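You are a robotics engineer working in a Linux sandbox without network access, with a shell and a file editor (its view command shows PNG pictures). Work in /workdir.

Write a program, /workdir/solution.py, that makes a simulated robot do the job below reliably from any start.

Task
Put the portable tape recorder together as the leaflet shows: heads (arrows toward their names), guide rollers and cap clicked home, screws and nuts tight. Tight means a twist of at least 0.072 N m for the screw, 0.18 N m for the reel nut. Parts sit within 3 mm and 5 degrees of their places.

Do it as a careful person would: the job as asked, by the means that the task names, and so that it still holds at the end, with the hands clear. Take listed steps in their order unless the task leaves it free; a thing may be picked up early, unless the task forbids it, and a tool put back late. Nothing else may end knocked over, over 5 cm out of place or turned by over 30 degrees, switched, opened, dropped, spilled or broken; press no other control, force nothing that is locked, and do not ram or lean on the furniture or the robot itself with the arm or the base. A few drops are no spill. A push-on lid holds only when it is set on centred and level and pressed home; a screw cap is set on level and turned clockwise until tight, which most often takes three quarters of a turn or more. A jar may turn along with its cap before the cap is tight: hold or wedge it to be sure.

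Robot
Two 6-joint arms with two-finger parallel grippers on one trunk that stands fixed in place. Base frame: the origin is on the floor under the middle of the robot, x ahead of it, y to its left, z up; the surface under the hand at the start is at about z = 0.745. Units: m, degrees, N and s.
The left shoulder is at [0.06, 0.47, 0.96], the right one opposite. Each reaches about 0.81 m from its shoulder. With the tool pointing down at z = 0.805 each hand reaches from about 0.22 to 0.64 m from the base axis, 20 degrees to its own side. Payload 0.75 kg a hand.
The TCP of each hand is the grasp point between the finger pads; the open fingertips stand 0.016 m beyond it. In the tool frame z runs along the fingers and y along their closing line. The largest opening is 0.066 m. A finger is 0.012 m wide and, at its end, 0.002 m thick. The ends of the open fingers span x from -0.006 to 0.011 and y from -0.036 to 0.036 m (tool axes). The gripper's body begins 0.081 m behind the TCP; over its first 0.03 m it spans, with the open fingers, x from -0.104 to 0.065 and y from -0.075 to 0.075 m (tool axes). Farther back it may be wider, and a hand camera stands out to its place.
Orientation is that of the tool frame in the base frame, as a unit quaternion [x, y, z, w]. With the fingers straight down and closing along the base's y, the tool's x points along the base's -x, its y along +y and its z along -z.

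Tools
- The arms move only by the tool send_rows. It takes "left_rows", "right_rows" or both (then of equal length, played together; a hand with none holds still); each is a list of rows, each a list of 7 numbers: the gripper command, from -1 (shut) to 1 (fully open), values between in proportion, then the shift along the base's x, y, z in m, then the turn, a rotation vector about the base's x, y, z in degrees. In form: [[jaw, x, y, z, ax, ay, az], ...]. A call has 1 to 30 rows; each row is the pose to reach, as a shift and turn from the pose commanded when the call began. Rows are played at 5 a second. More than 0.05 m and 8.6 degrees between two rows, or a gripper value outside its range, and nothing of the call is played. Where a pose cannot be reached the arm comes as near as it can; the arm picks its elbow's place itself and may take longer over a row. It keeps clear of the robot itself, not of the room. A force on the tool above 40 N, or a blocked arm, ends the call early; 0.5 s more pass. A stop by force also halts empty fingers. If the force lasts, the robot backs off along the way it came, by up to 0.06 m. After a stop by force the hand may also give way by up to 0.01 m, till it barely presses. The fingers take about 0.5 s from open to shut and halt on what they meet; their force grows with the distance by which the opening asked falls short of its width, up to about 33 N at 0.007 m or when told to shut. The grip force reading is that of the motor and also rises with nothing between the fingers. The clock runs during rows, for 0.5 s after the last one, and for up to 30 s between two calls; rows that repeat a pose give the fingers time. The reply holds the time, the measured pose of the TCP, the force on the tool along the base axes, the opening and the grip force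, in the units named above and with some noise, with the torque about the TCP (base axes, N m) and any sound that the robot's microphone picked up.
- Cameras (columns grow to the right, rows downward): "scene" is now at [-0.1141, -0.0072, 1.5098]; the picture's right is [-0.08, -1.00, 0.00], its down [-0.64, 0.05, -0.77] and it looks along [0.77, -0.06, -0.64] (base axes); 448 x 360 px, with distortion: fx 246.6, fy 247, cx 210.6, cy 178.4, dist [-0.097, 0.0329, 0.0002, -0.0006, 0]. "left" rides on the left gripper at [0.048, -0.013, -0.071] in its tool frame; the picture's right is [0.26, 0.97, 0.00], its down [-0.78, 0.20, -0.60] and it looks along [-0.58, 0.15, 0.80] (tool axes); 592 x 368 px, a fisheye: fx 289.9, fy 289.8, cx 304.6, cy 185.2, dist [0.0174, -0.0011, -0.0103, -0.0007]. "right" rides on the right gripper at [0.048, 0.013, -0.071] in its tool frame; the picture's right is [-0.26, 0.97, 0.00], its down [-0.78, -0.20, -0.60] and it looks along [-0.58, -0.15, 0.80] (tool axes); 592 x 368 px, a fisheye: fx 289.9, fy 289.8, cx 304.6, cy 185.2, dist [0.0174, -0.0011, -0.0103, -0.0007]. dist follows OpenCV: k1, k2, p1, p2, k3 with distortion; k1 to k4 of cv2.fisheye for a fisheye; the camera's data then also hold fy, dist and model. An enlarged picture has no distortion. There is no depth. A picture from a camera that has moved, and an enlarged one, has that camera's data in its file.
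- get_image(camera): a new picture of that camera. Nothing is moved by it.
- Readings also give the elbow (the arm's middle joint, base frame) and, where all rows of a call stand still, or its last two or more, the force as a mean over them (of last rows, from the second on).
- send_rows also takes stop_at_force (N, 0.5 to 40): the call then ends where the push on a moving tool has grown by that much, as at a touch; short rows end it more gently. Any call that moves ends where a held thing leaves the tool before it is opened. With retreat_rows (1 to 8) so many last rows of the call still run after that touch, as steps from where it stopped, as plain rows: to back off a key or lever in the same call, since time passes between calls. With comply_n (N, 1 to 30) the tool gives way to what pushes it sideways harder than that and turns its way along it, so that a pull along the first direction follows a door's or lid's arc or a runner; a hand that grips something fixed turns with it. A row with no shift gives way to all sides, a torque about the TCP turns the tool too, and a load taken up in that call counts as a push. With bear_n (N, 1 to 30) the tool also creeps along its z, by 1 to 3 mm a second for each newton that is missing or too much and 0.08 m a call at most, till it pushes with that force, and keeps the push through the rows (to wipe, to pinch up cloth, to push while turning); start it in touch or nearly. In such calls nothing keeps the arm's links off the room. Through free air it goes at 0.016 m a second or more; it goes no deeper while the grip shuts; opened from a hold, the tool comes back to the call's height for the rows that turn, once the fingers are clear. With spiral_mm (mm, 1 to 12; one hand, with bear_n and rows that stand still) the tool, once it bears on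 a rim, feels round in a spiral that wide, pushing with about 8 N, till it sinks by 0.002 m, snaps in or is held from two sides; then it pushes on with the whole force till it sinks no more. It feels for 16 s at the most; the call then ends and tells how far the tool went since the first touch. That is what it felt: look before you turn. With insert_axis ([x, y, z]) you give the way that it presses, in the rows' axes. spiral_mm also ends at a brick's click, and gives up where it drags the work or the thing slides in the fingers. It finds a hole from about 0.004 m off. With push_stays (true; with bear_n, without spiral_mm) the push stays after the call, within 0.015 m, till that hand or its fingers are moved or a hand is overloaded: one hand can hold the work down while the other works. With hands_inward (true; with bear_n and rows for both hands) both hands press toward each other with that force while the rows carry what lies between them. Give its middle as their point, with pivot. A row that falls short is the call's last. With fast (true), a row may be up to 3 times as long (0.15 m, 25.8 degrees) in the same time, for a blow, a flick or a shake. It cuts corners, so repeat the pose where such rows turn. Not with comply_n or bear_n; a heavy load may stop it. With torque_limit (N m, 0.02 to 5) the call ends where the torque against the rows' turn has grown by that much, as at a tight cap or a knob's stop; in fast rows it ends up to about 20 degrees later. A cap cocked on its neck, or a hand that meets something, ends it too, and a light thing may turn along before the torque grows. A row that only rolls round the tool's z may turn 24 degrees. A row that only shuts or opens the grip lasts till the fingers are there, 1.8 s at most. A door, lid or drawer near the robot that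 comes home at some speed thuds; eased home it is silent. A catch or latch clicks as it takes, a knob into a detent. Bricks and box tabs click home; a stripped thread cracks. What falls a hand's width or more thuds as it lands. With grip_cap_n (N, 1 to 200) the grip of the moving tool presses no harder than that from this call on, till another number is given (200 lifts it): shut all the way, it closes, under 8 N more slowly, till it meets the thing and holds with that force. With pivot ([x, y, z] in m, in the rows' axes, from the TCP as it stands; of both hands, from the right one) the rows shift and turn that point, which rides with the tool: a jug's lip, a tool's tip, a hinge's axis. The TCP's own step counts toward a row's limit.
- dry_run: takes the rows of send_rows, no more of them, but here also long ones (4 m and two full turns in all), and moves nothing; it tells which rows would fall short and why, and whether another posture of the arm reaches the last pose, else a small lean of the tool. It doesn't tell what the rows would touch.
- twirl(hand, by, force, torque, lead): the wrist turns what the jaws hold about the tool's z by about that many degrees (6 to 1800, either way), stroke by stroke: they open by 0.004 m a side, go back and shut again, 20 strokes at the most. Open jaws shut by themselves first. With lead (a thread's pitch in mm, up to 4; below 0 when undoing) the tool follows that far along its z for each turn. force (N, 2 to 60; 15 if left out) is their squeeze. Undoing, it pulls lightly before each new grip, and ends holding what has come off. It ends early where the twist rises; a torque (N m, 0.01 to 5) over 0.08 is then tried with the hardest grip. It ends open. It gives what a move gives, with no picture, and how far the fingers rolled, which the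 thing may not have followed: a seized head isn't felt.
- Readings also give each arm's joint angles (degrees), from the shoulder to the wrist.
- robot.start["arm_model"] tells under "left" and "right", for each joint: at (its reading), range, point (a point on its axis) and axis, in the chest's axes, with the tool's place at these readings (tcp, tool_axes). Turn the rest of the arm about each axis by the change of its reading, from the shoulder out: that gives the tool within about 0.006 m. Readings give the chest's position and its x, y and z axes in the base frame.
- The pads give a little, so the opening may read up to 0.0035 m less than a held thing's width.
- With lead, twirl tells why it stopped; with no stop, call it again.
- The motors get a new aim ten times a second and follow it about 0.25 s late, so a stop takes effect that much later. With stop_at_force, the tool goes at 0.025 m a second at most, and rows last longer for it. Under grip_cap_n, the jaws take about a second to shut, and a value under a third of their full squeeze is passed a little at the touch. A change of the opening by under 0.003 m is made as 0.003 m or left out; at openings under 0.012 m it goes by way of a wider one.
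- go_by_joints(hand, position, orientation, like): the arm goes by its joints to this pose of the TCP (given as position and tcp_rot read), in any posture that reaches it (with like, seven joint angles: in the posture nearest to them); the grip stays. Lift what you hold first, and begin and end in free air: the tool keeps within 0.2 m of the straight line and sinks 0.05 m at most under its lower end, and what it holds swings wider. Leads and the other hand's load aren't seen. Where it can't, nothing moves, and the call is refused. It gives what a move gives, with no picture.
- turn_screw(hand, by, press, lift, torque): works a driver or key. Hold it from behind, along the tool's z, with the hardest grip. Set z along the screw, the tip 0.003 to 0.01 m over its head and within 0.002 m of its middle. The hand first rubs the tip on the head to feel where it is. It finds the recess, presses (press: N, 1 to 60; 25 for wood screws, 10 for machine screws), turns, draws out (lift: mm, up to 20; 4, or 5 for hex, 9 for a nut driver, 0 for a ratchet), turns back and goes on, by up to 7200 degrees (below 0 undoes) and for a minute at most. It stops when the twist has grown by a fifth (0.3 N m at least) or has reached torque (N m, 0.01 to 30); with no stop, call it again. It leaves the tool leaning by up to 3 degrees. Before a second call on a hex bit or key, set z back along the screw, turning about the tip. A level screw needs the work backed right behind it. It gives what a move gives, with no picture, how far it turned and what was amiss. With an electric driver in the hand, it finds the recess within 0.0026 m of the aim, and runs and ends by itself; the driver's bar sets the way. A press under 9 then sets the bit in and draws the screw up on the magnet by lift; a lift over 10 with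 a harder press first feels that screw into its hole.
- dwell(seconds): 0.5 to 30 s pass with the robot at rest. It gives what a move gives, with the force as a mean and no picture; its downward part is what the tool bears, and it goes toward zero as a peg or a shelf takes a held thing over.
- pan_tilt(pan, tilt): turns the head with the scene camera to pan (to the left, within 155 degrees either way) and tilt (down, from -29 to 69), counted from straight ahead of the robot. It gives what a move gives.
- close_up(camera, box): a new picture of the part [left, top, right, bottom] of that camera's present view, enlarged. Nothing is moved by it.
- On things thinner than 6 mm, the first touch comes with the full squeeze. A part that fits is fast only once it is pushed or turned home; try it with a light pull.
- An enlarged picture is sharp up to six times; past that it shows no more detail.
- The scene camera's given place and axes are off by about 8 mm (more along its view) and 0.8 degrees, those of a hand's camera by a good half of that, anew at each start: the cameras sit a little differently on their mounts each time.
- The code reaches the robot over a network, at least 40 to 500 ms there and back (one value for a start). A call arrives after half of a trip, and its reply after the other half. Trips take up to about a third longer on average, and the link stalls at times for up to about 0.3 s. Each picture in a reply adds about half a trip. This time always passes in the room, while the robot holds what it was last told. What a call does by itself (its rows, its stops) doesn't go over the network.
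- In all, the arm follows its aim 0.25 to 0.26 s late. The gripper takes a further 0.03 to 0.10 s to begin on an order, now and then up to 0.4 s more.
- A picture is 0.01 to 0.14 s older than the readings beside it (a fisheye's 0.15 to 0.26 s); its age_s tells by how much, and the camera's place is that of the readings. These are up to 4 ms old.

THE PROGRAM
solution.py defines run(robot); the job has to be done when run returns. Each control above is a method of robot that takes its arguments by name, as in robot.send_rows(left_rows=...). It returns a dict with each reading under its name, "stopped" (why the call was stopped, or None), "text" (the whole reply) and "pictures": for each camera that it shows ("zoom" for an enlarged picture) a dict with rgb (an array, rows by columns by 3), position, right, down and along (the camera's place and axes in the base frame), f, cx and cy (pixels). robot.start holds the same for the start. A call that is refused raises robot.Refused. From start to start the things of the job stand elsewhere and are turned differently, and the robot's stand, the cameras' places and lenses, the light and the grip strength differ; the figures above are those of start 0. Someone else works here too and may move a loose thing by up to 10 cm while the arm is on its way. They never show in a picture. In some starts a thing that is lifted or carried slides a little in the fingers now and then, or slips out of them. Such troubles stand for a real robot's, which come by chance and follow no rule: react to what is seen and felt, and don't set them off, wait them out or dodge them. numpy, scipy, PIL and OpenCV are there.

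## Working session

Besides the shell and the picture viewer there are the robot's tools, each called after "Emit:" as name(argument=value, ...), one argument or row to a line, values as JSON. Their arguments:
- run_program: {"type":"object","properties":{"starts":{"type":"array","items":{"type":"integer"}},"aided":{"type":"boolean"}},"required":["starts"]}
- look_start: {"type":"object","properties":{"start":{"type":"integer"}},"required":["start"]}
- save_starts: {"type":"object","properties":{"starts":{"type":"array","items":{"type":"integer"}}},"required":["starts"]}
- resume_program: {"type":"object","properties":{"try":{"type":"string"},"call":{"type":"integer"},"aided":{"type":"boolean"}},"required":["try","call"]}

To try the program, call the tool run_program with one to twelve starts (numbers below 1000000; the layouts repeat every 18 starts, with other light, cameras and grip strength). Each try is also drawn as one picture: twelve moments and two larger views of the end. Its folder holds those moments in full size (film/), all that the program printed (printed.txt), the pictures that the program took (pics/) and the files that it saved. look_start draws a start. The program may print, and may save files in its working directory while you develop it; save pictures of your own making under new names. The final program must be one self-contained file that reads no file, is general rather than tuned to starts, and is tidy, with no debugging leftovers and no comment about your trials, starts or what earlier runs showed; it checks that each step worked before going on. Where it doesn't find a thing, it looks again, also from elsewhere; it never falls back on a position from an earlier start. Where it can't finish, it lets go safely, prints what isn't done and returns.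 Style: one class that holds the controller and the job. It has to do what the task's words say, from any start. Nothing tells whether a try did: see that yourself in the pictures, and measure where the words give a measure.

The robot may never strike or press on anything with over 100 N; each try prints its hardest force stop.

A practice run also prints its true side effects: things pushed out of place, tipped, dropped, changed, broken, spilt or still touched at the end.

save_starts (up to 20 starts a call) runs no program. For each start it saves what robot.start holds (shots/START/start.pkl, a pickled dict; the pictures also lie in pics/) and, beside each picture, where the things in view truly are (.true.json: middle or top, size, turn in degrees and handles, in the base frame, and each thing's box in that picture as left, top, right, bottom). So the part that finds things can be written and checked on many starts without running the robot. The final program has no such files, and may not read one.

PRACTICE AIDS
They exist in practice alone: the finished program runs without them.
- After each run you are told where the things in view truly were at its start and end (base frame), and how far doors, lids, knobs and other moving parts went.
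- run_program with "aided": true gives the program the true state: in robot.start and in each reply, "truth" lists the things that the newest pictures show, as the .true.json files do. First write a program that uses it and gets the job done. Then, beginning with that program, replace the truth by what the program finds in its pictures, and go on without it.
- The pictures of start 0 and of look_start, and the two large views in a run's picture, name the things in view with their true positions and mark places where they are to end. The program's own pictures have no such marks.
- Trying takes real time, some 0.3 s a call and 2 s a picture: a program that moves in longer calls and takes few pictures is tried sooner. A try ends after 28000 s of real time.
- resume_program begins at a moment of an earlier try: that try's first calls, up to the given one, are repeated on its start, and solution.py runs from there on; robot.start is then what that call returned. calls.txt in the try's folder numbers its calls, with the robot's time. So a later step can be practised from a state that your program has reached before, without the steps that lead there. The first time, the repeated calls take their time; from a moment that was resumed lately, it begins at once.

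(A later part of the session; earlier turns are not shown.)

```bash
cd /workdir; cat dev/src/f_job.py
```

```text
    # ---- bringing a held part onto its seat

    def over(self, seat, goal, height):
        """The tool's pose that holds the part so high (mm) over its goal; on its way in, over the hole that it passes."""
        aside = np.zeros(2)
        for thing in self.things:
            if thing.seat and thing.name == seat.through and height > seat.clear - 3:
                aside = 0.7 * (thing.pose @ inv(thing.seat.pose) @ seat.pose - seat.pose)[:2, 3] / MM
        return self.recorder() @ shift(*aside, height) @ goal @ inv(self.held.pose)

    def height_above(self, hand, goal):
        """How far (mm) the held part is above its goal."""
        return (self.tool(hand) @ self.held.pose - self.recorder() @ goal)[2, 3] / MM

    def sight_both(self, hand, seat, loose):
        view = self.look(hand)
        self.sight_held(view, loose)
        self.sight_recorder(view)
        for thing in self.things:
            if thing.seat and thing.name == seat.through:
                self.measure(view, thing)

    def offer(self, hand, seat, goal):
        """Holds the part in line with its seat, just clear of the pin or hole."""
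        self.travel(hand, self.over(seat, goal, seat.clear + 20))
        self.offered = SimpleNamespace(thing=self.held, seat=seat, pose=shift(z=seat.rest) @ goal, hand=hand)
        for loose, height, within in ((True, 7, 1), (False, 3, 0.5)):
            self.sight_both(hand, seat, loose)
            self.settle(hand, self.over(seat, goal, seat.clear + height), within, 6)

    def slide(self, hand, seat, goal):
        """Lowers the held part to where it rests. Caught at the mouth, it circles; farther down, it is pushed harder."""
        radii, pushes = [1.2, 2.2, 3], [6, 10, 15]
        for depth in (0.5, 2.8):
            self.creep(hand, self.over(seat, goal, max(seat.clear - depth, seat.rest)), 0.6, 4)
        while (height := self.height_above(hand, goal)) > seat.rest + 1:
            self.check_grip(hand, self.held)
            self.follow(hand, line(self.over(seat, goal, height), self.over(seat, goal, max(height - 5, seat.rest - 3)), 2))
            now = self.height_above(hand, goal)
            if now > max(height - 1.5, seat.rest + 1):
                if now > seat.clear - 4 and radii:
                    circle = disc(radii.pop(0), corners=8)
                    self.follow(hand, [shift(*spot) @ self.over(seat, goal, now - 1) for spot in (*circle / 2, *circle, (0, 0))], pushes=3)
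                elif now <= seat.clear - 4 and pushes:
                    self.follow(hand, [self.over(seat, goal, now - 1)] * 3, pushes=pushes.pop(0))
                else:
                    return now < seat.rest + 3.5
        return True

    def press(self, hand, most):
        """Pushes straight down ever harder, till a snap is heard."""
        for push in np.linspace(10, most, 5):
            if self.snapped or self.follow(hand, [self.tool(hand)] * 3, pushes=push - np.array([4, 2, 0])):
                break
        self.follow(hand, [self.tool(hand)] * 2)
        return self.snapped

    def press_in(self, hand, seat, goal):
        """Presses the held part into its catch, setting it straight before each push."""
        for most in (26, 30, 34):
            self.sight_both(hand, seat, most > 26)
            self.settle(hand, self.over(seat, goal, min(self.height_above(hand, goal), seat.rest)), 0.7, 4)
            if self.press(hand, most):
                return True
        return False

    def swing(self, hand, seat, by, drop=0, push=0):
        """Turns the gripped part about its seat's axis."""
        start, centre = self.tool(hand), (self.recorder() @ seat.pose)[:3, 3]
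        shares = np.linspace(0, 1, int(abs(by) / 8) + 3)[1:]
        self.follow(hand, [shift(z=-drop * share) @ swung(start, centre, by * share) for share in shares], pushes=push)

    def insert(self, seat):
        """Fetches a part and slides it onto its seat; there it is clicked in, or started on its thread."""
        hand, goal = self.fetch(seat)
        thing, self.snapped = self.held, False
        for _ in range(3):
            self.offer(hand, seat, goal)
            if self.slide(hand, seat, goal):
                break
            self.lift(hand, seat.clear + 5 - self.height_above(hand, goal))
        else:
            raise Mishap(f"the {seat.name} does not go onto its place")
        if seat.task == "screw":
            self.swing(hand, seat, -50, 1, 4)
        elif seat.task == "click" and (thing.kind.period < 360 or abs(yaw_of(goal)) < 15):
            thing.latched = self.press_in(hand, seat, goal)
        self.follow(hand, [self.tool(hand)])
        self.release(hand)
        thing.pose, thing.seat = inv(self.recorder()) @ thing.pose, seat
        self.inspect(hand, thing)
        self.leg, self.offered, self.barred = None, None, []

    # ---- working on a part that is on its seat

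    def height_of(self, thing):
        return (thing.pose - thing.seat.pose)[2, 3] / MM

    def upright(self, thing):
        """The pose in the world that a fitted part has when it stands straight on its seat."""
        yaw = yaw_of(thing.pose) * (thing.kind.period > 90)
        return self.recorder() @ thing.seat.pose @ shift(z=self.height_of(thing)) @ turn("z", yaw)

    def measure(self, view, thing):
        """Measures how a part sits on its seat; False if it does not show there."""
        part, guess, loose = thing.kind, self.upright(thing), 1.5 if thing.name == "head cover" else 0.5
        self.restated(view, thing)
        found = fit(view, part.shape, guess, spread((loose, loose, 2), (loose ** -1, loose ** -1, 5)), 4)
        if thing.seat.task == "click" and part.period == 360 and not thing.latched:
            self.paint(view, view.hand)
            found = find(view, part, [np.eye(4)], guess[:3, 3], 0.002, ((1, 1, 2), (5, 5, 6)), 2)
        shows = found.score > (0.25 if thing.name in ("screw", "record head") else 0.42)
        if shows:
            thing.pose = inv(self.recorder()) @ found.pose
        return shows

    def inspect(self, hand, thing):
        """Looks at a part on its seat. One that is not there is struck off."""
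        view = self.look(hand)
        self.sight_recorder(view)
        if not self.measure(view, thing):
            self.offered = SimpleNamespace(thing=thing, seat=thing.seat, pose=thing.pose, hand=hand)
            self.things = [other for other in self.things if other is not thing]
            raise Mishap(f"the {thing.name} does not show on its place")

    def plan_stroke(self, thing, pose, penalty):
        stroke = best_stroke(thing.kind, pose, self.reliefs(thing), penalty, thing.kind.period < 90)
        if not np.isfinite(stroke.cost):
            raise Mishap(f"the {thing.name} cannot be gripped on its place")
        return stroke

    def clasp(self, thing, stroke):
        """Grips a fitted part."""
        hand = stroke.hand
        self.travel(hand, shift(z=22) @ self.upright(thing) @ stroke.grasp, min(thing.kind.width + 9, 66))
        self.inspect(hand, thing)
        self.settle(hand, shift(z=8) @ self.upright(thing) @ stroke.grasp, 0.8)
        self.settle(hand, self.upright(thing) @ stroke.grasp, 0.7, 4)
        self.grip(hand, 0)
        self.check_grip(hand, thing)

    def unclasp(self, hand, thing):
        self.grip(hand, min(thing.kind.width + 9, 66))
        self.lift(hand, 22)
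        self.inspect(hand, thing)

    def set_home(self, thing):
        """Sees that a loosely fitting part is all the way down."""
        if self.height_of(thing) > 2.5:
            stroke = self.plan_stroke(thing, self.upright(thing), abs(TURNS))
            self.clasp(thing, stroke)
            self.follow(stroke.hand, line(self.tool(stroke.hand), shift(z=-self.height_of(thing)) @ self.tool(stroke.hand), 1), pushes=6)
            thing.pose[2, 3] = thing.seat.pose[2, 3] + MM
            self.unclasp(stroke.hand, thing)
        if self.height_of(thing) > 2.8:
            raise Mishap(f"the {thing.name} does not go all the way down")

    def aim_head(self, thing):
        """Turns a head's arrow toward its name, or as far that way as the hand can; once there, presses it home."""
        left = abs(wrapped(yaw_of(thing.pose) + TURNS))
        stroke = self.plan_stroke(thing, self.upright(thing), left / 40 + 2 * (left > 7) + abs(TURNS) / 500)
        self.clasp(thing, stroke)
        left, self.snapped = wrapped(yaw_of(thing.pose) + stroke.by), False
        by = stroke.by - left * (abs(left) < 12)
        self.swing(stroke.hand, thing.seat, by + np.sign(by), 0, 2)
        thing.pose = thing.pose @ turn("z", by)
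        if abs(left) < 12 and not thing.latched and self.press(stroke.hand, 32):
            thing.latched, thing.pose[2, 3] = True, thing.seat.pose[2, 3]
        self.unclasp(stroke.hand, thing)

    def push_home(self, thing):
        """Presses on a part from above with the fingertips."""
        gap = 14 if thing.name == "guide roller" else 1
        top = shift(z=corners_of(thing.kind.shape)[:, 2].max() / MM)
        grasps = tools_for((top @ turn("z", np.arange(0, 360, 10)))[:, None], LEANS, 0.01).reshape(-1, 4, 4)
        costs = np.array([tool_costs(hand, shift(z=2) @ self.upright(thing) @ grasps, self.reliefs(), gap) for hand in HANDS])
        if not np.isfinite(costs.min()):
            raise Mishap(f"the top of the {thing.name} is out of reach")
        hand, grasp, self.snapped = HANDS[costs.min(1).argmin()], grasps[costs.min(0).argmin()], False
        self.travel(hand, shift(z=20) @ self.upright(thing) @ grasp, 40)
        self.inspect(hand, thing)
        self.settle(hand, shift(z=4) @ self.upright(thing) @ grasp, 0.8, gap=gap)
        self.creep(hand, shift(z=-2) @ self.upright(thing) @ grasp, 0.8)
        if self.press(hand, 37):
            thing.latched, thing.pose[2, 3] = True, thing.seat.pose[2, 3]
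        self.lift(hand, 22)
        self.grip(hand, 40)
        self.inspect(hand, thing)

    def click(self, thing):
        """Sees that a part is clicked home, and that a head's arrow points at its name. A part that stays down after
        two of the hardest pushes is home, even if its snap was not heard."""
        head, twists, pushes = thing.kind.period == 360, 0, 0
        while twists + pushes < 6:
            askew = abs(wrapped(yaw_of(thing.pose))) * head
            thing.latched |= pushes > 1 and askew < 10 and self.height_of(thing) < 1.5
            if thing.latched and askew < (2.5 if twists < 2 else 4):
                return
            if thing.latched or askew > 10 or head and twists < pushes:
                self.aim_head(thing)
                twists += 1
            else:
                self.push_home(thing)
                pushes += 1
        raise Mishap(f"the {thing.name} does not click home")

    def twist_on(self, hand, seat):
        """The clockwise twist (N m) that the hand exerts about a seat's axis."""
        lever = self.tool(hand)[:3, 3] - (self.recorder() @ seat.pose)[:3, 3]
        return (self.reply[hand + "_moment"] + np.cross(lever, self.reply[hand + "_ft_force"]))[2]

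    def tighten(self, thing):
        """Turns a screw or nut clockwise, stroke by stroke, till it is down and the fingers slip on it."""
        seat = thing.seat
        stroke = self.plan_stroke(thing, self.recorder() @ seat.pose, np.where(TURNS < 0, 200 / abs(TURNS + 0.01), np.inf))
        hand, angles = stroke.hand, np.linspace(0, stroke.by, int(-stroke.by / 8) + 2)

        def tool(angle, up=0):
            return shift(z=up) @ self.upright(thing) @ turn("z", angle) @ stroke.grasp

        self.clasp(thing, stroke)
        advance, left, stiff = -stroke.by / 360 * seat.pitch, self.height_of(thing) + 2, 0
        for count in itertools.count(1):
            thing.pose[2, 3] -= np.clip(self.height_of(thing), 0, advance) * MM
            twists = []
            for half in np.array_split(angles, 2):
                self.follow(hand, [tool(angle) for angle in half], pushes=2)
                twists.append(self.twist_on(hand, seat))
            left -= advance * self.holds(hand, thing)
            stiff = (stiff + 1) * (min(twists) > 0.22 and self.height_of(thing) < 2 and thing.name == "reel nut")
            if left < 0 or stiff > 1 or count * advance > seat.rest + 5:
                break
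            self.glide(hand, [tool(stroke.by)] * 2 + [tool(angle, 3) for angle in angles[::-1]], thing.kind.width + 12)
            if count % 3 == 0:
                self.inspect(hand, thing)
                left = min(left, self.height_of(thing) + 1.5)
            self.settle(hand, tool(0), 1.2, 4)
            self.grip(hand, 0)
        self.unclasp(hand, thing)
        if self.height_of(thing) > 2 or thing.name == "reel nut" and not stiff:
            raise Mishap(f"the {thing.name} is not tight yet")

    # ---- the job

    def next_seat(self):
        """The first seat in the leaflet's order that needs work. Screws and nuts are started in pairs, then tightened."""
        for step in LEAFLET:
            unfinished = [seat for seat in step if not (self.thing_on(seat) and self.thing_on(seat).done)]
            if unfinished:
                return min(unfinished, key=lambda seat: seat.task == "screw" and bool(self.thing_on(seat)))
        return None

    def advance(self, seat):
        thing = self.thing_on(seat)
        if thing:
            {"set": self.set_home, "click": self.click, "screw": self.tighten}[seat.task](thing)
            thing.done = True
        else:
            self.insert(seat)

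    def let_go(self):
        """Puts what is held back where it was taken, and opens and raises the hands."""
        if self.held and self.holds(self.leg.hand, self.held):
            self.offered = None
            with suppress(Mishap):
                self.lift(self.leg.hand, 40)
                self.put_down(self.leg.hand, self.leg.start)
        self.things, self.held = [thing for thing in self.things if thing is not self.held], None
        for hand in HANDS:
            if not self.arms[hand].parked:
                self.grip(hand, min(self.gap(hand) + 10, 66))
                self.follow(hand, line(self.tool(hand), shift(z=30) @ self.tool(hand), 7))

    def recover(self):
        """Frees the hands and takes stock. A part that was lost over its seat may have landed on it."""
        self.let_go()
        self.barred += [self.leg] * bool(self.leg)
        offered, self.offered, self.leg = self.offered, None, None
        if offered:
            thing = offered.thing
            thing.seat, thing.pose = offered.seat, offered.pose
            self.things = [other for other in self.things if other is not thing] + [thing]
            with suppress(Mishap):
                self.hover(offered.hand, self.pose_of(thing)[:3, 3], backs=(70, 100))
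                self.inspect(offered.hand, thing)
            self.offered = None
        self.survey()

    def run(self):
        """Works through the leaflet. After a mishap it takes stock and goes on from what it then finds."""
        self.reply = self.robot.pan_tilt(pan=0, tilt=48)
        mishaps, shaken = Counter(), True
        while (seat := self.next_seat()) and mishaps[id(seat)] < 8:
            try:
                if shaken:
                    self.recover()
                else:
                    self.advance(seat)
                shaken = False
            except (Mishap, self.robot.Refused, ValueError) as mishap:
                print(f"{seat.name}: {mishap}")
                mishaps[id(seat)] += 1
                shaken = True
        if self.next_seat():
            self.let_go()
            print("Not done:", ", ".join(seat.name for seat in SEATS if not (self.thing_on(seat) and self.thing_on(seat).done)))
        for hand in HANDS:
            self.park(hand)


def run(robot):
    Assembler(robot).run()
```

```bash
cd /workdir; sed -n 135,292p dev/src/e_robot.py
```

```text
            self.reply = self.robot.go_by_joints(hand=hand, position=pose[:3, 3].tolist(),
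                                                 orientation=Rotation.from_matrix(pose[:3, :3]).as_quat().tolist(), **options)
        except self.robot.Refused:
            self.arms[hand].aim = self.joints(hand) + self.arms[hand].lag.mean(0)

    def follow(self, hand, tools, gaps=None, pushes=0):
        """Takes the tool through true poses, allowing for the joints' sag and friction, and pushing down (N) if asked."""
        arm, before, aims = self.arms[hand], self.joints(hand), []
        wanted = joints_for(hand, np.array(tools) @ inv(nudged(np.eye(4), self.errors[FLEX]))) - self.errors[OFFSETS[hand]]
        for joints, push in zip(wanted, np.broadcast_to(pushes, len(wanted))):
            moves = abs(joints - before) > np.radians(0.12)
            arm.rising, before = np.where(moves, joints > before, arm.rising), np.where(moves, joints, before)
            aims.append(joints + np.where(arm.rising, arm.lag[1], arm.lag[0]) - jacobian(hand, joints)[2] * push / STIFFNESS)
        return self.send(hand, aims, gaps)

    def glide(self, hand, tools, gaps=None):
        """Follows poses through free air."""
        stopped = self.follow(hand, tools, gaps)
        if stopped:
            raise Mishap(stopped)
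        self.learn_lag(hand)

    def touching(self, hand):
        return self.reply[hand + "_ft_force"][2] > 5.5

    def learn_lag(self, hand):
        """Notes how far the joints rest behind their aims. Only the shoulder's lag is learnt for each direction apart."""
        if not self.touching(hand):
            arm = self.arms[hand]
            change = arm.aim - self.joints(hand) - np.where(arm.rising, arm.lag[1], arm.lag[0])
            arm.lag += change
            arm.lag[int(not arm.rising[1]), 1] -= change[1]
            arm.lag = arm.lag.clip(LAG - LAG_RANGE, LAG + LAG_RANGE)

    def nudge(self, hand, goal):
        """A small, slow step toward a pose. The large joints turn back only for a good reason; the wrist makes up for them."""
        arm, tool = self.arms[hand], self.tool(hand)
        gain, tip = jacobian(hand, self.joints(hand)), (tool @ TIP)[:3, 3]
        gain[:3] += np.cross(gain[3:].T, tip - tool[:3, 3]).T
        miss = np.r_[(goal @ TIP)[:3, 3] - tip, rotvec(goal[:3, :3] @ tool[:3, :3].T)]
        weights, large, options = np.array([1000, 1000, 800, 50, 50, 30]), np.arange(6) < 3, []
        for flips in np.ndindex(2, 2, 2, 1, 1, 1):
            rising = arm.rising ^ np.bool_(flips)
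            found = lsq_linear(np.vstack([gain * weights[:, None], 40 * np.eye(6)]), np.r_[miss * weights, np.zeros(6)],
                               (np.where(large & rising, 0, -1), np.where(large & ~rising, 0, 1)), "bvls")
            options.append((found.cost + 0.3 * sum(flips), found.x))
        step = 0.9 * min(options, key=lambda option: option[0])[1]
        back = (abs(step) > np.radians(0.03)) & ((step > 0) != arm.rising)
        arm.rising = arm.rising ^ back
        step += 0.7 * back * np.sign(step) * PLAY
        stopped = self.send(hand, [arm.aim + step])
        if stopped:
            raise Mishap(stopped)

    def tip_miss(self, hand, goal):
        return ((self.tool(hand) - goal) @ TIP)[:3, 3] / MM

    def creep(self, hand, goal, within, tries=6):
        """Nudges the fingertips to within so many millimetres of a pose, but no lower than what they meet."""
        for _ in range(tries):
            miss = self.tip_miss(hand, goal)
            blocked = max(miss[2], 0) * self.touching(hand)
            if np.hypot(*miss[:2]) < within and abs(miss[2] - blocked) < max(1.5 * within, 1.2):
                return True
            self.nudge(hand, shift(z=blocked) @ goal)
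        return False

    def settle(self, hand, goal, within, pace=12, gap=None):
        """Brings the fingertips down to a pose, as exactly as asked if friction allows."""
        for _ in range(2):
            step = apart(self.tool(hand), goal)
            if np.linalg.norm(step[:3]) > 4.5 * MM or np.linalg.norm(step[3:]) > np.radians(1.5) or gap:
                above = shift(z=1.5) @ goal
                detour = [shift(z=5) @ above] if self.tool(hand)[2, 3] < above[2, 3] + MM else []
                self.glide(hand, line(self.tool(hand), (detour + [above])[0], pace) + [above] * len(detour), gap)
            there, gap = self.creep(hand, goal, within), None
            self.learn_lag(hand)
            if there:
                break
        if np.linalg.norm(self.tip_miss(hand, goal)) > 12:
            raise Mishap("the hand is held up")

    def travel(self, hand, goal, gap=None):
        """Up, across and down to a pose, clear of everything on the way."""
        self.park(HANDS[hand == "left"])
        here = self.tool(hand)
        first, last = joints_for(hand, here), joints_for(hand, goal)
        count = int(max(np.linalg.norm(goal[:3, 3] - here[:3, 3]) / 0.04, np.degrees(np.linalg.norm(last - first)) / 9)) + 2
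        shares = np.linspace(0, 1, count + 1)
        shares = 0.5 * shares + 0.25 * (1 - np.cos(np.pi * shares))
        path = tool_at(hand, first + shares[:, None] * (last - first))
        path[:, :3, 3] = here[:3, 3] + shares[:, None] * (goal[:3, 3] - here[:3, 3])
        points = np.vstack(hand_points(50) + ((carry(self.held.pose, footprint(self.held.kind)),) if self.held else ()))
        fine = np.array([pose for a, b in zip(path, path[1:]) for pose in line(a, b, 10)])
        rise = (22 - headroom(self.reliefs(self.held)[2], fine, points)) * MM
        height = np.where(rise > 0, fine[:, 2, 3] + rise, 0).max()
        path[:, 2, 3] = np.maximum(path[:, 2, 3], height)
        self.glide(hand, line(here, path[0], 25) + list(path[1:]) + line(path[-1], goal, 20), gap)

    def park(self, hand):
        """Takes an arm out of the other's way and out of the head camera's view."""
        arm, goal = self.arms[hand], LEAN_BACK[hand]
        if not arm.parked:
            here = self.tool(hand)
            if here[2, 3] < 0.95:
                self.follow(hand, line(here, frame(origin=(0, 0, 0.96 - here[2, 3])) @ here, 35))
            self.swing_to(hand, joints_for(hand, goal))
            arm.lag, arm.parked = LAG.copy(), True

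    def lift(self, hand, by):
        self.glide(hand, line(self.tool(hand), shift(z=by) @ self.tool(hand), 7))

    def grip(self, hand, gap):
        self.send(hand, [self.arms[hand].aim], gap)

    # ---- looking with a hand's camera

    def look(self, hand, box=(140, 0, 470, 330)):
        """A view from a resting hand. What the arm's flex was elsewhere is forgotten as it moves on."""
        self.send(hand, [self.arms[hand].aim])
        picture = self.robot.close_up(camera=hand, box=list(box))["pictures"]["zoom"]
        step, self.looked_from = apart(self.looked_from, self.tool(hand)), self.tool(hand)
        kept = np.exp(-np.linalg.norm(step[:3]) / 0.12 - np.linalg.norm(step[3:]) / 0.7)
        self.errors[FLEX] *= kept
        self.doubt[FLEX] *= kept
        self.doubt[:, FLEX] *= kept
        self.doubt[FLEX, FLEX] += (1 - kept ** 2) * FLEX_SPREAD
        self.doubt[PLACE, PLACE] += spread((0.1, 0.1, 0), (0, 0, 0.02))
        view = make_view(picture, np.eye(4))
        view.hand = hand
        return self.restated(view)

    def paint(self, view, camera, on_deck=False):
        mat = mat_tint(view)
        if mat is not None:
            self.mats[camera] = mat
        add_paints(view, self.mats[camera], silhouette(view, placed(DECK_TOP, self.recorder())) if on_deck else None)

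    def restated(self, view, *without):
        """The view with the camera's pose as now believed, and with all that can hide things from it but those given."""
        tool = self.tool(view.hand)
        view.pose = tool @ self.mount(view.hand)
        view.screens = placed(fingers_shape(self.gap(view.hand), 75, 1), tool)
        for thing in self.things:
            if not any(thing is other for other in without):
                if thing is self.held:
                    view.screens += placed(lumps(thing.kind.shape), tool @ thing.pose)
                elif thing.seat:
                    view.screens += placed(lumps(thing.kind.shape), self.pose_of(thing))
        return view

    def observe(self, view, shape, predict, least):
        """Corrects the errors' estimate by where a shape, predicted from them in the camera's frame, shows in a view.
        Where it shows poorly, the estimate may be worse than thought, or the recorder may have been pushed."""
        guess, pushed, best = predict(self.errors), np.zeros((36, 36)), None
        gain = np.array([apart(guess, predict(self.errors + step)) for step in 1e-5 * np.eye(36)]).T / 1e-5
        pushed[PLACE, PLACE] = spread((8, 8, 0), (0, 0, 2.5))
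        for doubt, needed in ((self.doubt, 0), (2 * self.doubt, 0), (self.doubt + pushed, 0.7)):
```

```bash
cd /workdir; cat dev/harness.py dev/exp8.py dev/full.py dev/dbg.py dev/sub.py; ls runs | tail -15; ls runs/026_start5 | head -80 | tr '\n' ' '
```

```text
"""dev only: logging wrappers round the program"""
import os,traceback,builtins,resource
from dbg import *
START=int(os.getcwd().split('start')[-1]) if 'start' in os.getcwd() else -1
F=open('log.txt','w') if START>=0 else sys.stdout
CALLS=[];N=[0];A=[None];FITS=[];VIEW=[None];LIMIT=dict(time=9e9,mishaps=99);MIS=[];TRUTH=[[]]
class Enough(Exception): pass
def say(*a):
    t=A[0].reply.get('time_s',0) if A[0] else 0
    print('%6.0f'%t,*[round(float(x),2) if isinstance(x,(float,np.floating)) else x.round(1) if isinstance(x,np.ndarray) and abs(x).max()>1 else x for x in a],file=F,flush=True)
def mmdeg(s): return (np.array(s)*[1e3,1e3,1e3,57.3,57.3,57.3]).round(1)
def save(im,tag):
    N[0]+=1;n=f'v{N[0]:03d}_{tag}.jpg'.replace(' ','_');cv2.imwrite(n,im[...,::-1],[1,85]);return n
def wrap(name,before=None,after=None,cls=None):
    cls=cls or main.Assembler;f=getattr(cls,name)
    def g(*a,**k):
        c=before(*a,**k) if before else None
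        r=f(*a,**k)
        if after: after(c,r,*a,**k)
        return r
    setattr(cls,name,g)
def flush():
    v=VIEW[0]
    if v is not None: save(v.im,getattr(v,'hand','head'));VIEW[0]=None
def keep(v,s,**k):
    pickle.dump(dict(jpg=cv2.imencode('.jpg',v.rgb[...,::-1],[1,98,cv2.IMWRITE_JPEG_SAMPLING_FACTOR,cv2.IMWRITE_JPEG_SAMPLING_FACTOR_444])[1],f=v.f,cx=v.centre[0],cy=v.centre[1],pose=v.pose,mats=s.mats,truth=TRUTH[0],things=[(t.name,t.pose,t.seat and SEATS_ID[id(t.seat)]+1,t is s.held,t.done) for t in s.things],**k),open('v%03d.pkl'%(N[0]+1),'wb'))
SEATS_ID={id(x):i for i,x in enumerate(SEATS)}
def _look(c,v,s,*a,**k):
    flush();v.im=(np.sqrt(v.rgb/255)*255).astype(np.uint8);VIEW[0]=v;say('look',v.hand,'-> v%03d'%(N[0]+1));del FITS[:]
    keep(v,s,tool=s.tool(v.hand),gap=s.gap(v.hand),rec=s.recorder())
def _over(c,v,s):
    flush();v.im=(np.sqrt(v.rgb/255)*255).astype(np.uint8);say('overview',v.size,'-> v%03d'%(N[0]+1));keep(v,s,err=s.head_error);N[0]+=1;v.n=N[0]
def _spot(c,r,s,v): say('  spot',FITS[-1][0].score,r[:3,3]*1e3,yaw_of(r));draw(v,RECORDER.shape,r,v.im)
def _list(c,r,s,v,first):
    for t in s.things:
        draw(v,t.kind.shape,s.pose_of(t),v.im,(0,255,0) if t.seat else (255,0,0));cv2.putText(v.im,t.name[:6],tuple(np.int32(pixels(v,s.pose_of(t)[:3,3])+(15,-15)).tolist()),0,.6,(255,255,0),2)
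    cv2.imwrite('v%03d_head.jpg'%v.n,v.im[...,::-1]);cv2.imwrite('v%03d_floor.png'%v.n,np.uint8(np.dstack([(s.reliefs()[0]-TABLE).clip(0,.08)*3000,(s.floor>TABLE+MM)*128,s.bare*90]))[::-2,::-2])
    say('SURVEY',len(s.things),'rec',s.recorder()[:3,3]*1e3,yaw_of(s.recorder()),'err',np.degrees(s.errors[0:6]),np.degrees(s.errors[12:18]),mmdeg(s.errors[30:]),'cpu',time.process_time(),'MB',resource.getrusage(0).ru_maxrss//1000)
def _things(c,r,v,wanted,height,*a): say('  things',height,' '.join(f'{n[:2]+n[-3:]}:{f.merit:.2f}' for n,f in r))
_fit=main.fit
def fit_(view,shape,guess,cov,keep=4):
    t=time.process_time();r=_fit(view,shape,guess,cov,keep);FITS.append((r,mmdeg(apart(guess,r.pose)),time.process_time()-t));return r
main.fit=fit_
def _n(*a,**k): return len(FITS)
def _obs(c,r,s,view,shape,predict,least):
    f,d,t=max(FITS[c:],key=lambda f:f[0].score);say('  rec' if len(shape)>5 else '  fingers',r,' '.join('%.2f'%f[0].score for f in FITS[c:]),f.points,d)
    draw(view,shape,view.pose@predict(s.errors),VIEW[0].im,(255,0,0) if r else (255,0,255),9)
_sr=main.Assembler.sight_resting
def sight_resting(s,view,thing):
    c,n=thing.pose.copy(),len(FITS)
    try: r=_sr(s,view,thing);return r
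    except Mishap: r='NO';raise
    finally:
        fs=[f[0] for f in FITS[n:] if hasattr(f[0],'colour')];f=min(fs,key=lambda f:np.linalg.norm(f.pose[:3,3]-thing.pose[:3,3])) if r!='NO' else max(fs,key=lambda f:f.colour+.8*f.score)
        say('  rest',thing.name,r,f.colour,f.score,'moved',(carry(f.pose,thing.kind.middle)-carry(c,thing.kind.middle))*1e3,'at',carry(f.pose,thing.kind.middle)*1e3,'tilt',tilt_of(f.pose));draw(view,thing.kind.shape,f.pose,view.im,(0,255,0),9)
def _held0(s,view,*a): return s.held.pose.copy(),len(FITS)
def _held(c,r,s,view,*a):
    h=s.held;g=h.kind.holds[0][:3,3];c,n=c
    say('  held',' '.join('%.2f'%f[0].score for f in FITS[n:]),'grip at',carry(h.pose,g)*1e3,'slid',(carry(h.pose,g)-carry(c,g))*1e3,np.degrees(rotvec(h.pose[:3,:3]@c[:3,:3].T)).round(1),'gap',s.gap(view.hand));draw(view,h.kind.shape,s.tool(view.hand)@h.pose,view.im,(0,255,0),9)
def _send0(s,hand,*a,**k):
    if s.reply['time_s']>LIMIT['time']: raise Enough
    return s.arms[hand].aim.copy(),s.joints(hand)
def _send(c,r,s,hand,aims,gaps=None,**k):
    CALLS.append(dict(hand=hand,aim0=c[0],q0=c[1],aim=aims[-1],n=len(aims),q=s.joints(hand),lead=s.arms[hand].rising.copy(),F=s.reply[hand+'_ft_force'],M=s.reply[hand+'_moment'],t=s.reply['time_s'],w=s.gap(hand),stopped=r,caller=[sys._getframe(i).f_code.co_name for i in range(2,7)]))
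    if r: say('  !!',r[:130],CALLS[-1]['caller'])
def _settle0(s,*a,**k): return len(CALLS)
def _settle(c,r,s,hand,goal,within,*a,**k): say('  settle',len(CALLS)-c,'calls, miss',s.tip_miss(hand,goal).round(1),'of',within,'Fz',s.reply[hand+'_ft_force'][2])
def _take0(s,thing,leg): say('TAKE',thing.name,leg.hand,'lean',leg.lean,'cost',leg.cost,'rise',leg.rise,'last',leg.last,'end',leg.end[:3,3]*1e3,round(yaw_of(leg.end)),round(tilt_of(leg.end)),'tilts',round(180-tilt_of(leg.start@leg.hold@leaning(0,leg.lean))),round(180-tilt_of(leg.end@leg.hold@leaning(0,leg.lean))),'cpu',time.process_time())
def _grip0(s,hand,gap):
    if gap==0 and VIEW[0] is not None and len(FITS)==1 and not hasattr(FITS[0][0],'colour') and s.leg: say('  second',FITS[0][0].score,FITS[0][1]);draw(VIEW[0],THINGS[s.leg.name].shape,FITS[0][0].pose,VIEW[0].im,(0,255,0),9)
def _grip(c,r,s,hand,gap,**k): say('  grip',gap,'->',s.gap(hand),s.reply[hand+'_gripper_force'])
CUR=[None]
def off(s,hand):
    P=inv(s.recorder())@s.tool(hand)@(s.held.pose if s.held else TIP);return (P[:3,3]-CUR[0].pose[:3,3])*1e3,round(float(tilt_of(P)),1)
def _follow(c,r,s,hand,tools,gaps=None,pushes=0):
    who=sys._getframe(2).f_code.co_name
    if who in('slide','press','swing','set_home'): say('   ',who,len(tools),'push',round(float(np.max(pushes))),*off(s,hand),'F',np.round(s.reply[hand+'_ft_force']))
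    if who=='tighten':
        t=s.tool(hand);say('    wind %.3f %.3f'%(s.twist_on(hand,CUR[0]),np.dot(s.reply[hand+'_moment'],-t[:3,2])),'lag',np.degrees(s.arms[hand].aim-s.joints(hand)).round(2),'gap',s.gap(hand),'h',s.height_of(s.thing_on(CUR[0])),'F',np.round(s.reply[hand+'_ft_force']))
def _creep(c,r,s,hand,goal,*a):
    if sys._getframe(2).f_code.co_name!='settle': say('    creep',r,*off(s,hand),'F',np.round(s.reply[hand+'_ft_force']))
def _measure(c,r,s,view,t):
    f=min(FITS[c:],key=lambda f:np.linalg.norm(f[0].pose-s.pose_of(t)))[0] if r else max(FITS[c:],key=lambda f:f[0].score)[0];rec=[x for x in TRUTH[0] if 'tape' in x['name']]
    near=[x for x in TRUTH[0] if x['name']==t.name and np.linalg.norm(np.array(x['centre'])-(s.recorder()@t.seat.pose)[:3,3])<.05]
    say('  MEASURE',t.name,r,f.score,((t.pose-t.seat.pose)[:3,3]*1e3).round(1),'yaw',yaw_of(t.pose),'tilt',tilt_of(t.pose),'truth',[(round((x['centre'][2]-TABLE-DECK-t.seat.pose[2,3]-t.kind.middle[2])*1e3,1),float(wrapped(x['yaw']-rec[0]['yaw'])) if rec else None,x.get('tilt')) for x in near])
    draw(view,t.kind.shape,f.pose,view.im,(0,255,0) if r else (255,0,255),9)
def _adv0(s,seat): CUR[0]=seat;say('=====',seat.name,SEATS_ID[id(seat)],'finish' if s.thing_on(seat) else 'insert');dump(s)
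def _stroke(c,r,s,t,pose,pen): say('STROKE',r.hand,r.by,'cost',r.cost,'tilt',180-tilt_of(pose@r.grasp))
def tell(*a):
    say('MISHAP' if sys.exc_info()[0] else 'PRINT',*a);builtins.print(*a)
    if sys.exc_info()[0]:
        say('   in',[f.name for f in traceback.extract_tb(sys.exc_info()[2]) if f.name!='g'] if sys.exc_info()[0] is Mishap else traceback.format_exc());MIS.append(a[0].split(':')[0])
        if MIS.count(MIS[-1])>=LIMIT['mishaps']: raise Enough
def install():
    main.Assembler.sight_resting=sight_resting;main.print=tell;wrap('find_things',None,_things,main)
    for n,b,a in (('look',None,_look),('overview',None,_over),('spot_recorder',None,_spot),('list_things',None,_list),('observe',_n,_obs),('sight_held',_held0,_held),('send',_send0,_send),('settle',_settle0,_settle),('take',_take0,None),('grip',_grip0,_grip),('follow',None,_follow),('creep',None,_creep),('measure',_n,_measure),('advance',_adv0,None),('plan_stroke',None,_stroke)): wrap(n,b,a)
class Counting:
    def __init__(s,robot): s.r=robot;s.n=0;s.start=robot.start;s.Refused=getattr(robot,'Refused',KeyError)
    def __getattr__(s,name):
        f=getattr(s.r,name)
        def g(**k):
            try: r=f(**k)
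            except s.Refused as e: say('  REFUSED',name,str(e)[:200]);raise
            s.n+=1
            if r.get('truth') and r.get('pictures'): TRUTH[0]=r['truth']
            if name in('send_rows','go_by_joints'):
                extra=[l[:170] for l in r.get('text','').split('\n') if l and not l.startswith(('time_s','left_','right_','chest','head pan','left joints allow','right joints allow','stopped in','stops so far','truth'))]
                if extra: say('  ##',s.n,extra)
            return r
        return g
def dump(s):
    d={k:v for k,v in s.__dict__.items() if k not in('robot','floor','bare','reply','things','held','offered')};d['bare']=cv2.imencode('.png',np.uint8(s.bare))[1];d['floor']=cv2.imencode('.png',np.uint8(((s.floor-TABLE)*1e3).round().clip(0,255)))[1]
    d['things']=[dict(t.__dict__,kind=None,seat=t.seat and SEATS_ID[id(t.seat)]+1) for t in s.things]
    pickle.dump(d,open('state%04d.pkl'%s.robot.n,'wb'));say('state at call',s.robot.n)
def restore(s,path):
    d=pickle.load(open(path,'rb'));s.__dict__.update(d);s.bare=cv2.imdecode(d['bare'],0)>0;s.floor=np.float32(cv2.imdecode(d['floor'],0)*MM+TABLE);s.held=s.offered=None
    if hasattr(s,'robot'): s.robot.n=int(path[-8:-4])
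    s.things=[SimpleNamespace(**dict(t,kind=THINGS[t['name']],seat=t['seat'] and SEATS[t['seat']-1])) for t in d['things']]
def guarded(job):
    def run(robot):
        install();robot=Counting(robot);s=A[0]=main.Assembler(robot)
        try: job(s)
        except Enough: say('ENOUGH')
        except Exception: say('CRASH',traceback.format_exc())
        flush();pickle.dump(CALLS,open('calls.pkl','wb'));say('END',sum(t.done for t in s.things),'done; mishaps',len(MIS),'cpu',time.process_time(),'MB',resource.getrusage(0).ru_maxrss//1000)
    return run
def only(indices): main.LEAFLET=[x for x in ([s for s in step if SEATS_ID[id(s)] in indices] for step in LEAFLET) if x]
from harness import *
def job(s):
    LIMIT.update(time=800,mishaps=3)
    only({0:[0,1,2,3],1:[3,4,5],2:[6,7,8,9,10],3:[12,14,16]}[START//18%4]);s.run()
run=guarded(job)
from harness import *
def job(s):
    LIMIT.update(time=4200,mishaps=5);s.run()
run=guarded(job)
import sys,pickle,time,glob,json; sys.path.insert(0,'/workdir/dev')
from main import *
import main
np.set_printoptions(precision=2,suppress=True,linewidth=200)
def sheet(ims,cols,name='/workdir/dev/m.png',size=None):
    if size: ims=[cv2.resize(i,size,interpolation=cv2.INTER_AREA) for i in ims]
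    h=max(i.shape[0] for i in ims);w=max(i.shape[1] for i in ims);M=np.zeros((h*((len(ims)+cols-1)//cols),w*cols,3),np.uint8)
    for k,i in enumerate(ims): M[h*(k//cols):,w*(k%cols):][:i.shape[0],:i.shape[1]]=i
    cv2.imwrite(name,M[...,::-1])
def draw(view,shape,pose,im=None,col=(255,0,0),r=12):
    im=(np.sqrt(view.rgb/255)*255).astype(np.uint8) if im is None else im
    p,_=outline(view,shape,pose,4,2000)
    for u in pixels(view,carry(pose,p)): cv2.circle(im,tuple(np.round(u*16).astype(int).tolist()),r,col,-1,cv2.LINE_AA,4)
    return im
def truth_of(s):
    th={}
    for f in glob.glob(f'/workdir/shots/{s%18}/pics/*.true.json'):
        d=json.load(open(f));d=d if isinstance(d,list) else d.get('things',d)
        for t in d: th[(t['name'],tuple(t['centre']))]=t
    return list(th.values())
def view_of(path):
    d=pickle.load(open('/workdir/runs/'+path+'.pkl','rb'))
    if 'jpg' in d: d['rgb']=np.ascontiguousarray(cv2.imdecode(d['jpg'],1)[...,::-1])
    v=make_view(d,d['pose'],placed(fingers_shape(d['gap'],75,1),d['tool']) if 'tool' in d else ());v.d=d;return v
"""usage: from sub import sub; sub('e_robot', old, new)"""
import glob,os
def sub(name,old,new,count=1):
    p=glob.glob(f'/workdir/dev/src/{name}*.py')[0] if '/' not in name else name
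    s=open(p).read();assert s.count(old)>=1,('missing',old[:70]);assert count!=1 or s.count(old)==1,('many',old[:70])
    open(p,'w').write(s.replace(old,new))
def cut(name,start,end,new):
    p=glob.glob(f'/workdir/dev/src/{name}*.py')[0] if '/' not in name else name
    s=open(p).read();a=s.index(start);b=s.index(end,a+1) if end else len(s);open(p,'w').write(s[:a]+new+s[b:])
def build(): os.system('python3 /workdir/dev/build.py')
023_start6
024_start2
025_start13
026_start0
026_start14
026_start19
026_start2
026_start24
026_start29
026_start3
026_start43
026_start48
026_start5
026_start62
026_start67
calls.pkl calls.txt film film.png log.txt pics printed.txt solution.py state0037.pkl state0080.pkl state0199.pkl state0220.pkl v001.pkl v001_floor.png v001_head.jpg v002.pkl v002_left.jpg v003.pkl v003_left.jpg v004.pkl v004_left.jpg v005.pkl v005_right.jpg v006.pkl v006_right.jpg v007.pkl v007_right.jpg v008.pkl v008_left.jpg v009.pkl v009_left.jpg v010.pkl v010_left.jpg v011.pkl v011_floor.png v011_head.jpg v012.pkl v012_left.jpg v013.pkl v013_left.jpg v014.pkl v014_left.jpg v015.pkl v015_right.jpg v016.pkl v016_right.jpg v017.pkl v017_right.jpg v018.pkl v018_right.jpg v019.pkl v019_right.jpg v020.pkl v020_right.jpg v021.pkl v021_right.jpg v022.pkl v022_right.jpg v023.pkl v023_left.jpg v024.pkl v024_left.jpg v025.pkl v025_floor.png v025_head.jpg v026.pkl v026_right.jpg v027.pkl v027_right.jpg 
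```

```bash
cd /workdir/runs; cut -c1-210 026_start5/log.txt | grep -v "state at" | head -150
```

```text
     2   grip 66 -> 65.9 0.1
     5   grip 66 -> 65.9 0.1
    13 overview [1921  695] -> v001
    13   spot 0.13 [514.5  55.9 812.2] -89.63
    31 look left -> v002
    31   fingers True 0.92 188 [ 1.5 -3.  -6.7  0.1 -0.2  0. ]
    31   rec True 0.87 439 [ 9.2  6.6 -0.2  2.3  1.1 -2.9]
    39 look left -> v003
    39   fingers True 0.98 188 [-0.   0.  -0.1 -0.  -0.   0. ]
    39   rec True 0.86 378 [-0.4  3.2  4.1  0.4 -0.1  0.2]
    46 look left -> v004
    46   fingers True 0.96 188 [ 0. -0. -0.  0. -0. -0.]
    46   rec True 0.88 445 [-0.1 -0.4 -1.1 -0.2 -0.2 -0. ]
    62 look right -> v005
    62   fingers True 0.93 183 [ 1.2  4.6 -5.8  0.1 -0.5 -0.2]
    62   rec True 0.85 392 [-4.8  5.9 -1.5  0.5 -0.4  1.6]
    70 look right -> v006
    70   fingers True 0.94 184 [-0.  -0.1 -0.2  0.   0.  -0.1]
    70   rec True 0.82 411 [-0.9 -2.2 -1.2 -0.5 -0.8  0.3]
    77 look right -> v007
    77   fingers True 0.92 184 [-0.   0.   0.   0.  -0.1 -0. ]
    77   rec True 0.82 376 [-0.2  0.8  0.3  0.2  0.   0. ]
    77   things 0.74 block:1.44 emeel:1.40 emeel:1.38 reble:1.45 reble:1.38 hever:1.15 scver:1.15 caeve:1.30 piler:1.41 renut:1.36 rocap:1.37 screw:1.33 plead:1.32 guler:1.27 guler:1.24 reead:1.24 renut:1.24 sc
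    77 SURVEY 19 rec [520.5  50.7 814.3] -89.78 err [ 0.9 -0.   0.  -1.8  0.6 -1.4] [-0.06 -0.14  0.12  0.45 -0.32  0.66] [ 5.1  8.1 -0.2 -0.  -0.  -0.2] cpu 30.23 MB 299
    77 ===== erase head 0 insert
    77 TAKE erase head left lean -60 cost 3.97 rise 6.06 last True end [460.3 102.5 822.3] -90 0 tilts 30 60 cpu 31.43
   109 look left -> v008
   109   rest erase head False 0.53 0.8 moved [-2.6 -0.5  0.6] at [328.  105.6 754.6] tilt 90.24
   109 TAKE erase head left lean -80 cost 6.48 rise 4.13 last False end [374.5 142.6 754. ] -33 90 tilts 10 10 cpu 33.35
   115 look left -> v009
   115   rest erase head True 0.65 0.78 moved [0.06 0.05 0.74] at [328.1 105.7 755.3] tilt 90.19
   119   settle 2 calls, miss [-1.2  0.  -0.2] of 1.5 Fz 1.3
   120 look left -> v010
   122   settle 2 calls, miss [ 0.4 -0.2  0.2] of 0.6 Fz 1.5
   136   settle 13 calls, miss [ 0.4 -0.7  2.3] of 0.6 Fz 6.4
   136   second 0.7 [ 0.2 -0.2 -0.4  0.  -0.9  0.3]
   137   grip 0 -> 14.9 33.5
   140   !! stopped in row 3 (left hand): the held thing left the tool; the commanded pose is now the measured one ['follow', 'g', 'glide', 'lift', 'take']
   140 MISHAP erase head: stopped in row 3 (left hand): the held thing left the tool; the commanded pose is now the measured one
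   140    in ['run', 'advance', 'insert', 'fetch', 'take', 'lift', 'glide']
   141   grip 10.0 -> 9.9 0.0
   148 overview [1921  695] -> v011
   148   spot 0.84 [514.5  55.9 812.2] -89.67
   148   things 0.74 block:1.44 emeel:1.39 emeel:1.39 reble:1.45 reble:1.39 scver:1.19 hever:1.15 caeve:1.30 piler:1.40 renut:1.37 rocap:1.37 screw:1.32 screw:1.29 plead:1.32 guler:1.27 reead:1.25 guler:1.24 re
   148   things 0.81 eread:0.94
   148 SURVEY 19 rec [520.5  50.7 814.3] -89.78 err [ 0.9 -0.   0.  -1.8  0.6 -1.4] [-0.06 -0.14  0.12  0.45 -0.32  0.66] [ 5.1  8.1 -0.2 -0.  -0.  -0.2] cpu 55.91 MB 327
   148 ===== erase head 0 insert
   148 TAKE erase head left lean 80 cost 5.72 rise 0.0 last False end [373.6 153.6 754. ] -18 90 tilts 10 10 cpu 56.79
   179 look left -> v012
   179   rest erase head True 0.5 0.69 moved [-0.69  0.77  0.19] at [514.5 282.1 753.9] tilt 89.96
   181   settle 1 calls, miss [0.6 1.2 2.2] of 1.5 Fz 0.1
   182 look left -> v013
   190   settle 8 calls, miss [-0.1 -0.1 -0.7] of 0.6 Fz 0.1
   201   settle 10 calls, miss [-0.2 -0.3 -0.2] of 0.6 Fz -2.3
   201   second 0.74 [ 0.6  0.3  0.   0.4 -1.   0.7]
   202   grip 0 -> 16.6 33.8
   215 look left -> v014
   215   held 0.72 grip at [ 2.6 -0.  14.3] slid [-0.44 -0.04  0.52] [ 0.1  0.4 -0.5] gap 16.6
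   217   settle 2 calls, miss [-1.7  0.2  0.1] of 2 Fz 1.7
   220   grip 27 -> 26.6 0.0
   222 TAKE erase head right lean -45 cost 3.17 rise 0.0 last True end [460.3 102.5 822.3] -90 0 tilts 45 45 cpu 59.0
   235 look right -> v015
   235   rest erase head True 0.56 0.81 moved [0.8 0.8 1. ] at [370.8 150.8 755. ] tilt 89.91
   239   settle 2 calls, miss [0.6 1.2 0.4] of 1.5 Fz 1.9
   240 look right -> v016
   248   settle 8 calls, miss [-0.2  0.2  0.5] of 0.6 Fz 0.6
   256   settle 7 calls, miss [-0.1  0.  -0.8] of 0.6 Fz 2.4
   256   second 0.86 [ 0.3  0.4  0.1 -0.1  0.2  0.2]
   257   grip 0 -> 16.6 33.5
   266 look right -> v017
   266   held 0.89 grip at [ 0.9 -0.1 15.6] slid [-1.9 -0.1  2.1] [-0.4 -1.2  0.2] gap 16.6
   266   rec True 0.85 279 [-0.5  0.2 -0.   0.1  0.2  0.2]
   271   settle 4 calls, miss [-0.5  0.7 -1. ] of 1 Fz 0.3
   272 look right -> v018
   272   held 0.86 grip at [ 0.8 -0.1 15.7] slid [-0.12 -0.04  0.13] [ 0.  -0.2  0.1] gap 16.6
   272   rec True 0.83 272 [-0.4  0.2  0.   0.1  0.1  0. ]
   277   settle 4 calls, miss [ 0.2 -0.   0.6] of 0.5 Fz -0.1
   281     creep False [-0.4 -0.6  6.2] 0.5 F [-5. -5.  0.]
   282     creep True [-0.2  0.3  6.1] 0.3 F [-2. -2.  1.]
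   283 look right -> v019
   283   held 0.85 grip at [ 0.7 -0.2 15.8] slid [-0.02 -0.06  0.04] [ 0.2 -0.   0.1] gap 16.6
   283   rec True 0.83 264 [-0.   0.1  0.   0.1 -0.   0. ]
   283   settle 0 calls, miss [ 0.4  0.1 -0. ] of 0.7 Fz -0.1
   284     press 3 push 10 [ 0.38 -0.23  0.23] 0.2 F [-0.  3.  6.]
   286     press 3 push 14 [ 0.26 -0.21 -0.56] 0.2 F [-2. -0. 15.]
   287     press 3 push 18 [ 0.19 -0.2  -0.6 ] 0.6 F [ 5.  7. 18.]
   289     press 3 push 22 [ 0.08 -0.3  -0.9 ] 0.7 F [-1.  3. 21.]
   290     press 3 push 26 [-0.1 -0.2 -1.6] 0.7 F [ 8.  8. 27.]
   292     press 2 push 0 [-0.1 -0.3 -1.6] 1.0 F [3. 4. 2.]
   292 look right -> v020
   292   held 0.81 grip at [ 1.3 -0.3 17.4] slid [ 0.5 -0.2  1.6] [ 0.5  3.8 -0.3] gap 16.6
   292   rec True 0.78 251 [-0.   0.   0.   0.1  0.1 -0. ]
   296   settle 3 calls, miss [-0.4  0.6  0.2] of 0.7 Fz 4.7
   298     press 3 push 10 [-0.7  0.4 -2. ] 0.2 F [ 2.  0. 16.]
   299     press 3 push 15 [-1.   0.2 -2.3] 0.1 F [ 2.  2. 21.]
   301     press 3 push 20 [-1.   0.2 -2.3] 0.1 F [-2. -2. 23.]
   302     press 3 push 25 [-1.   0.2 -2.4] 0.4 F [-10.  -9.  28.]
   304     press 3 push 30 [-0.9  0.2 -2.4] 0.5 F [-1. -1. 34.]
   305     press 2 push 0 [-1.4  0.4 -2.4] 1.1 F [-11. -14.   7.]
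   306 look right -> v021
   306   held 0.91 grip at [ 1.9 -0.4 17.8] slid [ 0.63 -0.08  0.48] [0.  7.2 0.4] gap 16.6
   306   rec True 0.78 250 [ 0.1  0.3  0.2  0.1 -0.  -0. ]
   314   settle 7 calls, miss [-0.6  0.2  0. ] of 0.7 Fz 3.2
   315     press 3 push 10 [-0.  -0.7 -2.4] 0.2 F [ 6. 12. 12.]
   317     press 3 push 16 [-0.1 -0.6 -2.3] 0.3 F [ 0.  5. 19.]
   318     press 3 push 22 [-0.1 -0.5 -2.4] 0.6 F [ 5.  9. 25.]
   320     press 3 push 28 [-0.1 -0.5 -4. ] 0.7 F [-1.  3. 31.]
   322   !! stopped in row 3 (right hand): the force on the tool passed its limit at 40 N (the readings are from after the stop); the commande ['follow', 'g', 'press', 'press_in', 'insert']
   322     press 3 push 34 [ 0.3 -0.2 -5.6] 1.0 F [ 7. 10.  3.]
   323     press 2 push 0 [ 0.3 -0.3 -5.6] 1.1 F [1. 5. 4.]
   326   grip 27 -> 26.6 0.0
   329 look right -> v022
   329   rec True 0.83 360 [-0.  -0.1  0.2  0.   0.1 -0.1]
   329   MEASURE erase head True 0.91 [-3.1  0.1 -2.5] yaw -3.51 tilt 7.65 truth []
   329 ===== erase head 0 finish
   341 look left -> v023
   341   rec True 0.79 332 [ 0.4  0.5  0.2 -0.4  0.1 -0.1]
   341   MEASURE erase head False 0.82 [-3.1  0.1 -2.5] yaw -3.51 tilt 7.65 truth []
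   341 MISHAP erase head: the erase head does not show on its place
   341    in ['run', 'advance', 'click', 'push_home', 'inspect']
   343   grip 49.7 -> 49.6 0.2
   352 look left -> v024
   352   rec True 0.87 438 [ 0.1 -0.3  0.1  0.2 -0.3 -0. ]
   352   MEASURE erase head False 0.91 [-3.1  0.1 -2.5] yaw -3.51 tilt 7.65 truth []
   357 overview [1921  695] -> v025
   357   spot 0.83 [514.7  55.9 812. ] -89.65
   357   things 0.74 block:1.44 emeel:1.40 emeel:1.38 reble:1.45 reble:1.39 scver:1.19 hever:1.13 caeve:1.31 piler:1.41 renut:1.37 rocap:1.37 screw:1.29 plead:1.31 guler:1.27 reead:1.26 renut:1.25 screw:1.24 gu
   357   things 0.81 eread:0.94
   357 SURVEY 19 rec [521.2  50.1 814. ] -89.91 err [ 0.9  0.1 -0.2 -1.8  0.6 -1.3] [-0.12 -0.15  0.2   0.41 -0.36  0.82] [ 5.7  8.8 -0.5 -0.  -0.  -0.3] cpu 93.44 MB 333
   357 ===== erase head 0 insert
   357 TAKE erase head right lean 110 cost 5.68 rise 0.0 last False end [ 426.4 -266.4  754. ] 72 90 tilts 20 20 cpu 94.52
   399 look right -> v026
   399   rest erase head False 0.51 0.55 moved [ 6.9 15.8 -1.2] at [459.4  -0.3 822.4] tilt 89.94
   399 TAKE erase head right lean -120 cost 7.5 rise 8.01 last False end [ 427.4 -265.5  754. ] 57 90 tilts 30 30 cpu 97.83
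   408 look right -> v027
   408   rest erase head NO 0.49 0.3 moved [-3.5 -6.   1.1] at [455.9  -6.3 823.5] tilt 90.0
   408 MISHAP erase head: the erase head is not where it was
   408    in ['run', 'advance', 'insert', 'fetch', 'take', 'sight_resting', 'sight_resting']
   408 ENOUGH
   408 END 0 done; mishaps 3 cpu 98.92 MB 333
```

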